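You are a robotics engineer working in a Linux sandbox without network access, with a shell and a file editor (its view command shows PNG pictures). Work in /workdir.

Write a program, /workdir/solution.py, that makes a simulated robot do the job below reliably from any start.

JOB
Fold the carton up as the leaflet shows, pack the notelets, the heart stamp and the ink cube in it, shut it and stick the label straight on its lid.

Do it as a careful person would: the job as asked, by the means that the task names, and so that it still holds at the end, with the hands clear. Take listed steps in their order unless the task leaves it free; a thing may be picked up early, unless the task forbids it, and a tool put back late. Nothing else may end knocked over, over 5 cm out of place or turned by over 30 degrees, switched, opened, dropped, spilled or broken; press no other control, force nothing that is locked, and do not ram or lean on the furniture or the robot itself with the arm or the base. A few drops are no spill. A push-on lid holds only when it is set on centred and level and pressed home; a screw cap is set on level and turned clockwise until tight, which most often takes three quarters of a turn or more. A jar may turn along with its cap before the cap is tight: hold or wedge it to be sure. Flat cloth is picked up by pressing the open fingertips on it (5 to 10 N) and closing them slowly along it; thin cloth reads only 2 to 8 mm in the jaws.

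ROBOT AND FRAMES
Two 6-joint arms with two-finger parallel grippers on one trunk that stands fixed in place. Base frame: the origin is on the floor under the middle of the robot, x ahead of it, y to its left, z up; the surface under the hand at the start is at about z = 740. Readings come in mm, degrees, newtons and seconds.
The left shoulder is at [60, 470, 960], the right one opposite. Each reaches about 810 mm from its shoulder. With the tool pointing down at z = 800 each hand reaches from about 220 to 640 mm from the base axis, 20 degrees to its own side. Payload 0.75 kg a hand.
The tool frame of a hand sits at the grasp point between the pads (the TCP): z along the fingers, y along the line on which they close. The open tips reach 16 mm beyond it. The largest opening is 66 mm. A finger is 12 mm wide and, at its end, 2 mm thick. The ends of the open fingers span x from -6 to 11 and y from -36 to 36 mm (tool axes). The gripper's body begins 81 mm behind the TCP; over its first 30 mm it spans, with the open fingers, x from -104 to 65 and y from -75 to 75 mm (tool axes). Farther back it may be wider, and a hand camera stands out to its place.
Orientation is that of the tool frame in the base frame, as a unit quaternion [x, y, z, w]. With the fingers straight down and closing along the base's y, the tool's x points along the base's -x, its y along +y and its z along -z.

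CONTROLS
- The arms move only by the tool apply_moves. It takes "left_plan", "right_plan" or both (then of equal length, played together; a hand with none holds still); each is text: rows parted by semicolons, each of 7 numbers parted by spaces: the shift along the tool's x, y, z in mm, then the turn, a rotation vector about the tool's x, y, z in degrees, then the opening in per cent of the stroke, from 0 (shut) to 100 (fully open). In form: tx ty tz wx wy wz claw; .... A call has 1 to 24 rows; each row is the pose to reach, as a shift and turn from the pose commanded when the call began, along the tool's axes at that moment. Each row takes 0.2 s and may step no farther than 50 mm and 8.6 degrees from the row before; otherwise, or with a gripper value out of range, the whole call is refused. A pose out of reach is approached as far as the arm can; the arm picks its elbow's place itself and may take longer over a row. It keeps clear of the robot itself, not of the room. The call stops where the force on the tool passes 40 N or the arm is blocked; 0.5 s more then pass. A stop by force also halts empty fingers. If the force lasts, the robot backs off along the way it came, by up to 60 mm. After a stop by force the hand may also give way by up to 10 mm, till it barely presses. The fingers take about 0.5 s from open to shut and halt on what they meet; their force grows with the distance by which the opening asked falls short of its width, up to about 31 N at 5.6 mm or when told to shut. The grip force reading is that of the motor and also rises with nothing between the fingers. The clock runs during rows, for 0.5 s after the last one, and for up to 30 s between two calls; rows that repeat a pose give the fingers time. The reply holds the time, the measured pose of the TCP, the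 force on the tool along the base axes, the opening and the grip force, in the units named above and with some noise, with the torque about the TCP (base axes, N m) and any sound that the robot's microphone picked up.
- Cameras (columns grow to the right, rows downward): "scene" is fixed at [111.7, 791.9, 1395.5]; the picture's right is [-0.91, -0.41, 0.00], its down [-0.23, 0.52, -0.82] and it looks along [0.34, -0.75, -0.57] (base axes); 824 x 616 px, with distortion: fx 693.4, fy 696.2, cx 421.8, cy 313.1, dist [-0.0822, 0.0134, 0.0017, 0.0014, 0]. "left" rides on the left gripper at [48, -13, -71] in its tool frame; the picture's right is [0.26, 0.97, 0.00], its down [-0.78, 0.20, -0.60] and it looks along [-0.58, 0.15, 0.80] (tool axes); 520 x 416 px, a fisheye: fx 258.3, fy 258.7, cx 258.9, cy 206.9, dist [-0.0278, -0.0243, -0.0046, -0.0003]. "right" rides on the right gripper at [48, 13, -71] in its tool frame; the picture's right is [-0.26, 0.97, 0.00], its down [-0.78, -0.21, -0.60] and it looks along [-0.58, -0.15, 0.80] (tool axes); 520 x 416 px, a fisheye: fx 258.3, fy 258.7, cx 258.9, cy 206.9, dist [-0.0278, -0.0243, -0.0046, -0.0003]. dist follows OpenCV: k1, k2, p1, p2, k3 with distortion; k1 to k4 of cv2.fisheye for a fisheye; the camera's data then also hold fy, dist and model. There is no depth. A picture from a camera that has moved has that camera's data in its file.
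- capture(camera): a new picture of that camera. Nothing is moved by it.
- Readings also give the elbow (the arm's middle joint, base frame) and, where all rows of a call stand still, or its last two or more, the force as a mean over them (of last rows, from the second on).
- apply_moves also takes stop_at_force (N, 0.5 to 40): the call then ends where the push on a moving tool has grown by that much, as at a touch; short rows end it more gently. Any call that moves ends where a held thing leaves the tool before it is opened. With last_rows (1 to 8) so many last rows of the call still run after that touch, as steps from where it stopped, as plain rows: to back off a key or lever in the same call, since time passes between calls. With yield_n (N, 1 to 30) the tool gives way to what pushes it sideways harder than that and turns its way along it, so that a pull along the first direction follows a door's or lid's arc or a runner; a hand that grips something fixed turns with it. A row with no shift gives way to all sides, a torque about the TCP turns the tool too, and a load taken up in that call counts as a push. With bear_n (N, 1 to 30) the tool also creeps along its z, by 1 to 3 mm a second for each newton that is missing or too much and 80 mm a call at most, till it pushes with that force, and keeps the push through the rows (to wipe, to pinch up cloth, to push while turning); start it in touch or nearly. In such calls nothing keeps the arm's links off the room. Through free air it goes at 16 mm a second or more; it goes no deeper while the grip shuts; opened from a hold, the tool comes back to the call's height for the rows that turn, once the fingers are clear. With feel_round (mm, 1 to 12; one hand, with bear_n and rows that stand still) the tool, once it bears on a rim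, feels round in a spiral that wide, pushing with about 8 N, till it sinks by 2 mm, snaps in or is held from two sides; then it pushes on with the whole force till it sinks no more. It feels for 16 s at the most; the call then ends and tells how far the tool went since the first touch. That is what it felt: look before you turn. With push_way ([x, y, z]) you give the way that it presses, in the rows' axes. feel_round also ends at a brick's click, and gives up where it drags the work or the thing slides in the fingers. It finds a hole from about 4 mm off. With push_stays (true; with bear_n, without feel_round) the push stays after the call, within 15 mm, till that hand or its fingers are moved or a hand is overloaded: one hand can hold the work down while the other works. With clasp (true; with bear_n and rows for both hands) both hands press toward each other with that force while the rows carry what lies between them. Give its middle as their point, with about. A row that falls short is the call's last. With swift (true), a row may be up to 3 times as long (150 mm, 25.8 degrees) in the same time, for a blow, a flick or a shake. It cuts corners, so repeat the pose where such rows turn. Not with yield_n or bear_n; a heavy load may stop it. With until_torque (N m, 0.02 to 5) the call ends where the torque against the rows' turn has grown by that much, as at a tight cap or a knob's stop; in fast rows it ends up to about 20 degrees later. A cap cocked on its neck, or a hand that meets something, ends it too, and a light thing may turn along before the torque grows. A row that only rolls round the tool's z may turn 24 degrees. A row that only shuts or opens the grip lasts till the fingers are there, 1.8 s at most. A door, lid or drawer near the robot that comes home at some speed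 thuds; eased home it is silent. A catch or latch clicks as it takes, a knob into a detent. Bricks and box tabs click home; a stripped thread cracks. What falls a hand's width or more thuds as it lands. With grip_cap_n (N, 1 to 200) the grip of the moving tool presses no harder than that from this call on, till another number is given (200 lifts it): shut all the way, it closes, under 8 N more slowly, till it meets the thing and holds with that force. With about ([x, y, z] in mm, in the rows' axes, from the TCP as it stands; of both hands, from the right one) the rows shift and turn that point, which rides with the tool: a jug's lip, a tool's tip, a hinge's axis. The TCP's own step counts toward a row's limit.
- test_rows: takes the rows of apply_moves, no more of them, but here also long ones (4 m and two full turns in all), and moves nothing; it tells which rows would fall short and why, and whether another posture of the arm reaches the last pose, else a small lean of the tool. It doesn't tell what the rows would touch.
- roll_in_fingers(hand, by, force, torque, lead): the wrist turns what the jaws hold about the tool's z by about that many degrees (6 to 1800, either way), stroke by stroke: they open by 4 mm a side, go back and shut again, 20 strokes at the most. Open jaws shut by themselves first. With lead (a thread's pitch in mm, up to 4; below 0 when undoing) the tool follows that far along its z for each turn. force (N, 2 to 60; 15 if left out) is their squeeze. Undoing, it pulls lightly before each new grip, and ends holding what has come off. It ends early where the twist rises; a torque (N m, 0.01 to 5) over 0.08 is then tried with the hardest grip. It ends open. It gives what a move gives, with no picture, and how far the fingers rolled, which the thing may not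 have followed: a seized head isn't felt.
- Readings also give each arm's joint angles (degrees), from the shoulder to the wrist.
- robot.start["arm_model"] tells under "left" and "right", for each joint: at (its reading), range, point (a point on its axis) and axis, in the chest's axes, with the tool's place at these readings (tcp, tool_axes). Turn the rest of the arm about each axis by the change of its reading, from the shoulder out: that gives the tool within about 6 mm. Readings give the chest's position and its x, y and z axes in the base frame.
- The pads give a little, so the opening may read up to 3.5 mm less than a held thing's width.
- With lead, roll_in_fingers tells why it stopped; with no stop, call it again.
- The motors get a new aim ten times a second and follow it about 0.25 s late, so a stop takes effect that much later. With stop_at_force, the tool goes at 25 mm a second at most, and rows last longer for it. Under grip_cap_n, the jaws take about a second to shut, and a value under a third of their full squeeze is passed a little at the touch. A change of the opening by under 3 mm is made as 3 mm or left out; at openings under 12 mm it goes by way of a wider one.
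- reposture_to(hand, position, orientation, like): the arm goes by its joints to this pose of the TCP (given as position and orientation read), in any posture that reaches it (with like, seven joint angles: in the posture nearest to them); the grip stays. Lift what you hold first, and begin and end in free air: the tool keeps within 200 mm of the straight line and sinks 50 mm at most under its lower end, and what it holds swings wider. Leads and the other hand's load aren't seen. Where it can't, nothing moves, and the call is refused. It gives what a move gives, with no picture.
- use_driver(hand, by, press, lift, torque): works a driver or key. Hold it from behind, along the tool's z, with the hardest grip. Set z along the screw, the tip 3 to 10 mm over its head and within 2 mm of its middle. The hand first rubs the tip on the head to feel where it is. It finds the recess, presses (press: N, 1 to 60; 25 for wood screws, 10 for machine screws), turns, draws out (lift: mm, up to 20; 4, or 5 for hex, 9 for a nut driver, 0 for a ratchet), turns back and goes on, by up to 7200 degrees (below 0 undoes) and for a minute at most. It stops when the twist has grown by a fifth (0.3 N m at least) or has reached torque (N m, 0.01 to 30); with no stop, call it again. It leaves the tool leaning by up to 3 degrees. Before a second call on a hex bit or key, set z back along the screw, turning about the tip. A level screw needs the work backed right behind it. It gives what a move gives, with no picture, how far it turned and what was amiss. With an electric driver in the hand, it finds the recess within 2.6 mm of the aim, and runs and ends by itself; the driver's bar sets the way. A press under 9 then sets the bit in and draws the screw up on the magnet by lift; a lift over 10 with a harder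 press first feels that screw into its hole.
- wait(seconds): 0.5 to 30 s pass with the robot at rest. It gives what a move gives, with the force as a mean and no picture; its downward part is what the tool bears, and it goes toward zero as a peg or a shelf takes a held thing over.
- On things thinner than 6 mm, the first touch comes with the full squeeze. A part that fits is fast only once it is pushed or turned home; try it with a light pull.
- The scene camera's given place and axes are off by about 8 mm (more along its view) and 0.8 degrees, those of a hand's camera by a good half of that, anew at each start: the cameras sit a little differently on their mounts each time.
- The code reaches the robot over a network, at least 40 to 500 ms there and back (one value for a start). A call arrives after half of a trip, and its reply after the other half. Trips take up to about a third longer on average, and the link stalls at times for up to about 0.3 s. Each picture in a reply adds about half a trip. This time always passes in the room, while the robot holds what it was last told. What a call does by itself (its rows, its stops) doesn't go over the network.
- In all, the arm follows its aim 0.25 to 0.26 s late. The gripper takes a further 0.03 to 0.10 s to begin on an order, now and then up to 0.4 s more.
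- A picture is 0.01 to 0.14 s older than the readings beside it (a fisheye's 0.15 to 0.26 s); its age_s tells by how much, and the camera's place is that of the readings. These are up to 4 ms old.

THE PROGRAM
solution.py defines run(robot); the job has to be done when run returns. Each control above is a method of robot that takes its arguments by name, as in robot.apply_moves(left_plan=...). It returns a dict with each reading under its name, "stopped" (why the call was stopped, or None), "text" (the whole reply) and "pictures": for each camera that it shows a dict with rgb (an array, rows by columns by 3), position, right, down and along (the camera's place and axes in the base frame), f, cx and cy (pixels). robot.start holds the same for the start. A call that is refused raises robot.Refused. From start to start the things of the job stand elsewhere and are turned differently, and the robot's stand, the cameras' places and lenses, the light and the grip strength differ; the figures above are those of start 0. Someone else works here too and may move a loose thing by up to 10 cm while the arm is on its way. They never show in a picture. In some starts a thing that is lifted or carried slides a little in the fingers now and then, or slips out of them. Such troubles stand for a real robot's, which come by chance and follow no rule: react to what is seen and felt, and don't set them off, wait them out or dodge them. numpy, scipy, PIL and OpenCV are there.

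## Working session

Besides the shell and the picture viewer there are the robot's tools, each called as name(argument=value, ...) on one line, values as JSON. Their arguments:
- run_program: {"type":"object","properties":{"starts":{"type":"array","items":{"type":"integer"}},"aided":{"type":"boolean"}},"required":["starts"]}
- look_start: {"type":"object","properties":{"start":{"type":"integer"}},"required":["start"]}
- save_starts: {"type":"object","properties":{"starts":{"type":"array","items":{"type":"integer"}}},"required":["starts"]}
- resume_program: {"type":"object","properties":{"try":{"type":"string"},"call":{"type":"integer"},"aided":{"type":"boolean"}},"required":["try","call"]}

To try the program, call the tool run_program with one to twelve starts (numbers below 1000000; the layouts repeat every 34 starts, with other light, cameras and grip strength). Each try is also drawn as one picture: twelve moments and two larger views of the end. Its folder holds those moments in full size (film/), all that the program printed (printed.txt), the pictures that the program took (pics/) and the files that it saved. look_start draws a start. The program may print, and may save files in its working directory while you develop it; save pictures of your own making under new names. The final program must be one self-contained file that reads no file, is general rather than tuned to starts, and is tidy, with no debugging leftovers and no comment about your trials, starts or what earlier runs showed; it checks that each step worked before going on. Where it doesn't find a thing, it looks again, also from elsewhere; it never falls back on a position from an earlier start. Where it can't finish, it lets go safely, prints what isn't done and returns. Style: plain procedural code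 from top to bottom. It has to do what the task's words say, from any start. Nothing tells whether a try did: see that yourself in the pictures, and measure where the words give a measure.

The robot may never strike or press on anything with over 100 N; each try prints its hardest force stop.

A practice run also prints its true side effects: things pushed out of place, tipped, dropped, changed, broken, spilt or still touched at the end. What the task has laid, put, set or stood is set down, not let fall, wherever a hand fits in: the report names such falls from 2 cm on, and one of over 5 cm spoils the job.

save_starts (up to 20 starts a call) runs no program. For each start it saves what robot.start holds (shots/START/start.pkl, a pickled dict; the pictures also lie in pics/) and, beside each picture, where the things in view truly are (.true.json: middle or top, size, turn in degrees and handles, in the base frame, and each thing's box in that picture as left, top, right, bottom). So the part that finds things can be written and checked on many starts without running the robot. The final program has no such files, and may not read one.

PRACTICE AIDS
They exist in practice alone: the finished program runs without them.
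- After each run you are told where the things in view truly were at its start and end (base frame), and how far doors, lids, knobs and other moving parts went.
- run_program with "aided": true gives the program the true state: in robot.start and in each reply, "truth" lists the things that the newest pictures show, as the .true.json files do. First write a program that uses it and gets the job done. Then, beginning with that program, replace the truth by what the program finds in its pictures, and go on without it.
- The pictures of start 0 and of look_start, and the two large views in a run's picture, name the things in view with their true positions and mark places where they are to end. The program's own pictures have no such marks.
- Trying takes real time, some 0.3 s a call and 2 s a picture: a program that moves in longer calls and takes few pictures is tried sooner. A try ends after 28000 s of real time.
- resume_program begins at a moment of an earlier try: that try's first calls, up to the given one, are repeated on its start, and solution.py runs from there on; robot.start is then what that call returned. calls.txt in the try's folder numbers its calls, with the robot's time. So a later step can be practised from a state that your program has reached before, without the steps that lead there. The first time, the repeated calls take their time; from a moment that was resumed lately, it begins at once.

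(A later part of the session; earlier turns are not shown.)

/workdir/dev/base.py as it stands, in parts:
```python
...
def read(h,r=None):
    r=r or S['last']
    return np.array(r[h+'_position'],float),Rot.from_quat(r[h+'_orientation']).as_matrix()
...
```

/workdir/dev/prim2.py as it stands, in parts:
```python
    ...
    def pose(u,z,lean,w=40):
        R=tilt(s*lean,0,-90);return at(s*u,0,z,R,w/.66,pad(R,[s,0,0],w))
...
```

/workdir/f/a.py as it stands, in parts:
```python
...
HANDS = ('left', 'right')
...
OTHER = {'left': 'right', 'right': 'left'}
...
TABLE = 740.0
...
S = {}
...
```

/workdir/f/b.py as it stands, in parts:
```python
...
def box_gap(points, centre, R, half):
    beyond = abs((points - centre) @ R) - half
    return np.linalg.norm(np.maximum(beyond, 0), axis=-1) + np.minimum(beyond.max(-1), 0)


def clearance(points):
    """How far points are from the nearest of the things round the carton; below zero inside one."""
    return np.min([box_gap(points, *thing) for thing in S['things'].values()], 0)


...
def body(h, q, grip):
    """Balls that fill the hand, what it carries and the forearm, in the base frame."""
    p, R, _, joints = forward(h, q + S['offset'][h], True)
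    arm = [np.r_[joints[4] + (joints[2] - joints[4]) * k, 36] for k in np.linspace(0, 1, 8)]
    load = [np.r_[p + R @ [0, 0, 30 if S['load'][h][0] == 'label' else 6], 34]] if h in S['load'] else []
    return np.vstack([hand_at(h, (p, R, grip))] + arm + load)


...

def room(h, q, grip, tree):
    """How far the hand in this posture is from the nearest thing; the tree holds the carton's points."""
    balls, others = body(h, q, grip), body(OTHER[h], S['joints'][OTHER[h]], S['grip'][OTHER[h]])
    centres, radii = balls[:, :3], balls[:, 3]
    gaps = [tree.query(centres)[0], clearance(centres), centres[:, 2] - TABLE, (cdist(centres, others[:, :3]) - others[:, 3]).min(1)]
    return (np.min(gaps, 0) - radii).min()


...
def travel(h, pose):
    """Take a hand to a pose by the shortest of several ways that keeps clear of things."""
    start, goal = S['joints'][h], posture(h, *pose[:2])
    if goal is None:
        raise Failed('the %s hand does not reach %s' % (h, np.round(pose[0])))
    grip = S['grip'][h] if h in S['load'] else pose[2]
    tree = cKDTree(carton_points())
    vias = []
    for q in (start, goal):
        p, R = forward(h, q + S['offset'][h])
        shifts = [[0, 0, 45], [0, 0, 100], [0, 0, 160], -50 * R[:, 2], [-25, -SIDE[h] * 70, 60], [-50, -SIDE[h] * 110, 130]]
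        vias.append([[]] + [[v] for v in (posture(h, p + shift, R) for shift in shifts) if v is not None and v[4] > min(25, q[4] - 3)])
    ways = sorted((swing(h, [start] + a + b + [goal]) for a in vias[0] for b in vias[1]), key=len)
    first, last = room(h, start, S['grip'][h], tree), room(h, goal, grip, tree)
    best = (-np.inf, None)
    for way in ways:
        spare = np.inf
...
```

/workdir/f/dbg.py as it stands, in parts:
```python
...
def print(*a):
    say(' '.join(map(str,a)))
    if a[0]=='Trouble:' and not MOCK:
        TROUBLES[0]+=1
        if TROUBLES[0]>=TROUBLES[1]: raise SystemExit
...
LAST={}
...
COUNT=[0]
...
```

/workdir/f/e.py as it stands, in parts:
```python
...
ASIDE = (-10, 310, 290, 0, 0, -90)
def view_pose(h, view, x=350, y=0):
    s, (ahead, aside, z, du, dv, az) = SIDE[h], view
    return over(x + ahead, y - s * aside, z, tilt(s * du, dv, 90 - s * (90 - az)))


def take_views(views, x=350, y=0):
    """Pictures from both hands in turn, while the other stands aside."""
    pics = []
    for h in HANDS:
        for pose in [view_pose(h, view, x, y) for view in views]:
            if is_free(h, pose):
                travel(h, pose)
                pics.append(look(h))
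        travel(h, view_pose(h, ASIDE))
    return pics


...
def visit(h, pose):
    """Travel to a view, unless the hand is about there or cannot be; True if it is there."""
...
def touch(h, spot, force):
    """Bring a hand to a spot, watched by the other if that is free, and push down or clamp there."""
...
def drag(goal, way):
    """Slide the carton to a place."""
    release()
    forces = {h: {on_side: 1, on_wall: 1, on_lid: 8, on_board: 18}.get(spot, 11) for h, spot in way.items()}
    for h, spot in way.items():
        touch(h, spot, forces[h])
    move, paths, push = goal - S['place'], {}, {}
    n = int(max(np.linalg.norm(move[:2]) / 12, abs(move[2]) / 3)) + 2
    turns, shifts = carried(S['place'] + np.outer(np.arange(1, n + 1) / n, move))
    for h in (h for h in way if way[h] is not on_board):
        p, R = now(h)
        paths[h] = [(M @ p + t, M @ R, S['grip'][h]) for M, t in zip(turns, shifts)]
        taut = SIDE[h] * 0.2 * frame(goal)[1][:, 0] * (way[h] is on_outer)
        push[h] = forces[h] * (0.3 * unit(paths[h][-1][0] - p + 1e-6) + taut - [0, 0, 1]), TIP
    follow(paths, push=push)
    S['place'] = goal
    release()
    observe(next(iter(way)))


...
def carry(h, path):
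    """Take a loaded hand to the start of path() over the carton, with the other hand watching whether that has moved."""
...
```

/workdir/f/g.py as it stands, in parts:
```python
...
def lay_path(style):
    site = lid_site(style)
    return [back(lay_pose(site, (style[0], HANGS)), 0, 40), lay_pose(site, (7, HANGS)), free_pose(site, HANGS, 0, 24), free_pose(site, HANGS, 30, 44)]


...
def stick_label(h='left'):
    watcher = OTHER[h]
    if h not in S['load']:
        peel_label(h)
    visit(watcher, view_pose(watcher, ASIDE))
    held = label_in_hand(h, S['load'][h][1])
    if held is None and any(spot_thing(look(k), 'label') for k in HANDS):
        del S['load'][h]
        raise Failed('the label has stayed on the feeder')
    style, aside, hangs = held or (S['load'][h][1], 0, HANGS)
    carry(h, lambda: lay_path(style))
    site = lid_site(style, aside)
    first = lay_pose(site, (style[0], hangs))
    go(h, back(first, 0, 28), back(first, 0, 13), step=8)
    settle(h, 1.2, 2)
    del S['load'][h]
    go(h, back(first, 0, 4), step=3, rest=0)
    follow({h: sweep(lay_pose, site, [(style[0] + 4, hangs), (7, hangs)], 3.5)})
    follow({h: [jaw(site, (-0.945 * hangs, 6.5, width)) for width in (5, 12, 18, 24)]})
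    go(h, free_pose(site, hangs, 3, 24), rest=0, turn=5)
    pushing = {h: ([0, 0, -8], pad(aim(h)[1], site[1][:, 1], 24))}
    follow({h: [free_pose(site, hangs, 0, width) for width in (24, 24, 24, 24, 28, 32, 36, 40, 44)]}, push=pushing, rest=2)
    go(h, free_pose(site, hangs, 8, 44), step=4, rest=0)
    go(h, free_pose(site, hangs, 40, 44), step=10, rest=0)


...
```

```bash
cd /workdir/f; cat > x4.py <<'E'
_room=room
def room(h,q,grip,tree):
    r=_room(h,q,grip,tree)
    if r<-8 and COUNT[0]>20:
        balls,others=body(h,q,grip),body(OTHER[h],S['joints'][OTHER[h]],S['grip'][OTHER[h]]);c,ra=balls[:,:3],balls[:,3]
        G=dict(carton=tree.query(c)[0],table=c[:,2]-TABLE,other=(cdist(c,others[:,:3])-others[:,3]).min(1),**{k:box_gap(c,*t) for k,t in S['things'].items()})
        LAST.setdefault('r',set());k=min(G,key=lambda k:(G[k]-ra).min());i=(G[k]-ra).argmin()
        if (COUNT[0],k,i) not in LAST['r']: LAST['r'].add((COUNT[0],k,i));print('ROOM',COUNT[0],k,i,len(c),balls[i],round(r),q)
    return r
E
./b "$(cat x4.py)"; python3 ../dev/mock.py 11 | tail -22
```

```text
#13 fold_flap right wing t 714 cpu 1 cost 0 ['left']
   drag [404.  -8. -90.] -> [380.   8. -90.] r:wall cost 3
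#14 fold_flap left wing t 778 cpu 1 cost 0 ['right']
   drag [380.   8. -90.] -> [380.   8. -70.] r:wall cost 4
#15 fold_flap tuck t 840 cpu 1 cost 0 ['right']
   slid (15, 90, 0) [-0. -0.  0.] 0.00
#16 pack notelets t 878 cpu 1 cost 0 []
   slid (15, 90, 0) [0. 0. 0.] 0.00
#17 pack_cube t 916 cpu 1 cost 0 []
   slid (0, 90, 0) [ 0.  0. -0.] 0.00
#18 pack_cube t 953 cpu 1 cost 0 []
#19 shut_lid t 1011 cpu 1 cost 1 []
   drag [380.   8. -70.] -> [332. 152. -70.] l:lid cost 5
   in hand (55, -32, 180) ((55, -32, 180), 0, 57) 0.00
ROOM 21 other 78 88 [350.9 -17.1 937.6  28. ] -11 [ 65.2  43.9  67.2 -32.7 101.8   8.4]
   TRAVEL left spare 0 first 45 last -11
#20 stick_label t 1079 cpu 1 cost 0 []
ROOM 22 other 79 87 [ 387.9   26.6 1013.7   36. ] -34 [ 53.5  49.6  58.9  -2.2 104.3 -18.8]
ROOM 22 other 80 87 [ 369.3   50.8 1037.9   36. ] -41 [ 53.6  51.4  52.7  -2.3 108.7 -18.9]
   TRAVEL left spare -8 first -34 last 29
#21 smooth_label t 1119 cpu 0 cost 5 []
start 11 time 1135 calls 668
```

```bash
cd /workdir/f; python3 - <<'E'
s=open('b.py').read()
s=s.replace('''def room(h, q, grip, tree):
    """How far the hand in this posture is from the nearest thing; the tree holds the carton's points."""
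    balls, others = body(h, q, grip), body(OTHER[h], S['joints'][OTHER[h]], S['grip'][OTHER[h]])
    centres, radii = balls[:, :3], balls[:, 3]
    gaps = [tree.query(centres)[0], clearance(centres), centres[:, 2] - TABLE, (cdist(centres, others[:, :3]) - others[:, 3]).min(1)]
    return (np.min(gaps, 0) - radii).min()
''','''def apart(h, balls):
    """How far a hand's balls are from the other arm."""
    others = body(OTHER[h], S['joints'][OTHER[h]], S['grip'][OTHER[h]])
    return (cdist(balls[:, :3], others[:, :3]) - balls[:, 3:] - others[:, 3]).min()


def room(h, q, grip, tree):
    """How far the hand in this posture is from the nearest thing; the tree holds the carton's points."""
    balls = body(h, q, grip)
    gaps = [tree.query(balls[:, :3])[0], clearance(balls[:, :3]), balls[:, 2] - TABLE]
    return min((np.min(gaps, 0) - balls[:, 3]).min(), apart(h, balls))
''')
s=s.replace('''    grip = S['grip'][h] if h in S['load'] else pose[2]
    tree =''','''    grip = S['grip'][h] if h in S['load'] else pose[2]
    if OTHER[h] not in S['holds'] and apart(h, body(h, goal, grip)) < 10:
        stand_aside(OTHER[h])
    tree =''')
open('b.py','w').write(s)
s=open('e.py').read()
s=s.replace('''def take_views(views''','''def stand_aside(h):
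    travel(h, view_pose(h, ASIDE))


def take_views(views''')
s=s.replace("        travel(h, view_pose(h, ASIDE))\n","        stand_aside(h)\n")
open('e.py','w').write(s)
s=open('g.py').read()
s=s.replace("    visit(watcher, view_pose(watcher, ASIDE))\n","    stand_aside(watcher)\n")
s=s.replace("    carry(h, lambda: lay_path(style))\n","    carry(h, lambda: lay_path(style))\n    stand_aside(watcher)\n")
open('g.py','w').write(s)
E
grep -n "ASIDE\|stand_aside" e.py g.py b.py; ./b "QUIET=True"; (time ./allmock) 2>&1 | cut -c1-200
```

```text
e.py:8:ASIDE = (-10, 310, 290, 0, 0, -90)
e.py:16:def stand_aside(h):
e.py:17:    travel(h, view_pose(h, ASIDE))
e.py:28:        stand_aside(h)
e.py:44:        stand_aside(h)
g.py:622:    stand_aside(watcher)
g.py:629:    stand_aside(watcher)
g.py:709:        visit(h, view_pose(h, ASIDE))
b.py:139:        stand_aside(OTHER[h])
0 drags 7  1134 calls 669 #16 T0/13/0
1 drags 7  1144 calls 670 
2 drags 9  1178 calls 698 
3 drags 10  1228 calls 721 
4 drags 8  1167 calls 689 #18 T0/21/4
5 drags 13  1259 calls 751 #20 T-15/3/111
6 drags 8  1159 calls 682 #18 T0/21/4
7 drags 7  1133 calls 665 
8 drags 11  1227 calls 726 
9 drags 5  1107 calls 633 #18 T-1/22/4
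10 drags 10  1253 calls 724 
11 drags 7  1151 calls 672 
12 drags 9  1197 calls 697 #18 T-0/21/4
13 drags 8  1148 calls 679 
14 drags 10  1202 calls 705 #20 T-15/3/111
15 drags 10  1237 calls 718 #1:6 #18 T0/21/4
16 drags 8  1169 calls 685 
17 drags 9  1218 calls 718 #1:6 #20 T-8/-5/111
18 drags 7  1166 calls 676 #18 T0/22/4
19 drags 14  1334 calls 796 #18 T0/21/4
20 drags 13  1296 calls 770 #20 T-9/-5/111
21 drags 6  1111 calls 642 
22 drags 14  1291 calls 776 #20 T-8/1/111
23 drags 7  1145 calls 670 
24 drags 6  1125 calls 648 
25 drags 6  1124 calls 656 
26 drags 5  1107 calls 632 #17 T0/19/-3 #18 T0/21/-3
27 drags 9  1202 calls 699 
28 drags 7  1129 calls 662 #18 T0/21/4
29 drags 6  1137 calls 650 
30 drags 8  1169 calls 681 
31 drags 12  1290 calls 756 
32 drags 7  1131 calls 665 
33 drags 8  1194 calls 704 #1:6

real	6m31.998s
user	12m46.077s
sys	0m10.523s
```

```bash
cd /workdir/f; sed -i 's/if r<-8 and/if r<4 and/' x4.py; ./b "$(cat x4.py)"; (python3 ../dev/mock.py 5 | grep -A30 "^#19" | cut -c1-150) & (python3 ../dev/mock.py 17 | grep -A30 "^#19" | cut -c1-150 > /tmp/o17); wait; cat /tmp/o17
```

```text
#19 shut_lid t 1125 cpu 2 cost 0 []
   drag [ 368.  -56. -100.] -> [ 344.   24. -100.] r:lid cost 5
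ROOM 21 other 78 87 [356.5  95.2 996.3  28. ] 3 [ 59.5  46.9  53.6   1.8  74.9 -20.9]
   TRAVEL right spare -15 first 3 last 111
   in hand (55, 0, 180) ((55, 0, 180), 0, 57) 0.00
#20 stick_label t 1197 cpu 1 cost 0 []
#21 smooth_label t 1245 cpu 0 cost 0 []
start 5 time 1259 calls 751
#19 shut_lid t 1084 cpu 1 cost 1 []
   drag [ 356.  -40. -100.] -> [ 344.   24. -100.] r:lid cost 2
ROOM 21 other 78 87 [356.5  95.2 996.3  28. ] -5 [ 59.5  46.9  53.6   1.8  74.8 -20.9]
   TRAVEL right spare -8 first -5 last 111
   in hand (55, 0, 180) ((55, 0, 180), 0, 57) 0.00
#20 stick_label t 1155 cpu 1 cost 0 []
#21 smooth_label t 1204 cpu 0 cost 0 []
start 17 time 1218 calls 718
```

```bash
cd /workdir/f; python3 - <<'E'
s=open('e.py').read()
s=s.replace('''        touch(h, spot, forces[h])
    move,''','''        touch(h, spot, forces[h])
    for h in set(HANDS) - set(way):
        stand_aside(h)
    move,''')
open('e.py','w').write(s)
E
./b "QUIET=True"; ./allmock 5 17 20 22; ./b "HIGH=100;TROUBLES[1]=3;QUIET=True"
```

```text
5 drags 13  1316 calls 763 
17 drags 9  1243 calls 723 #1:6
20 drags 13  1343 calls 781 
22 drags 14  1345 calls 787 
```

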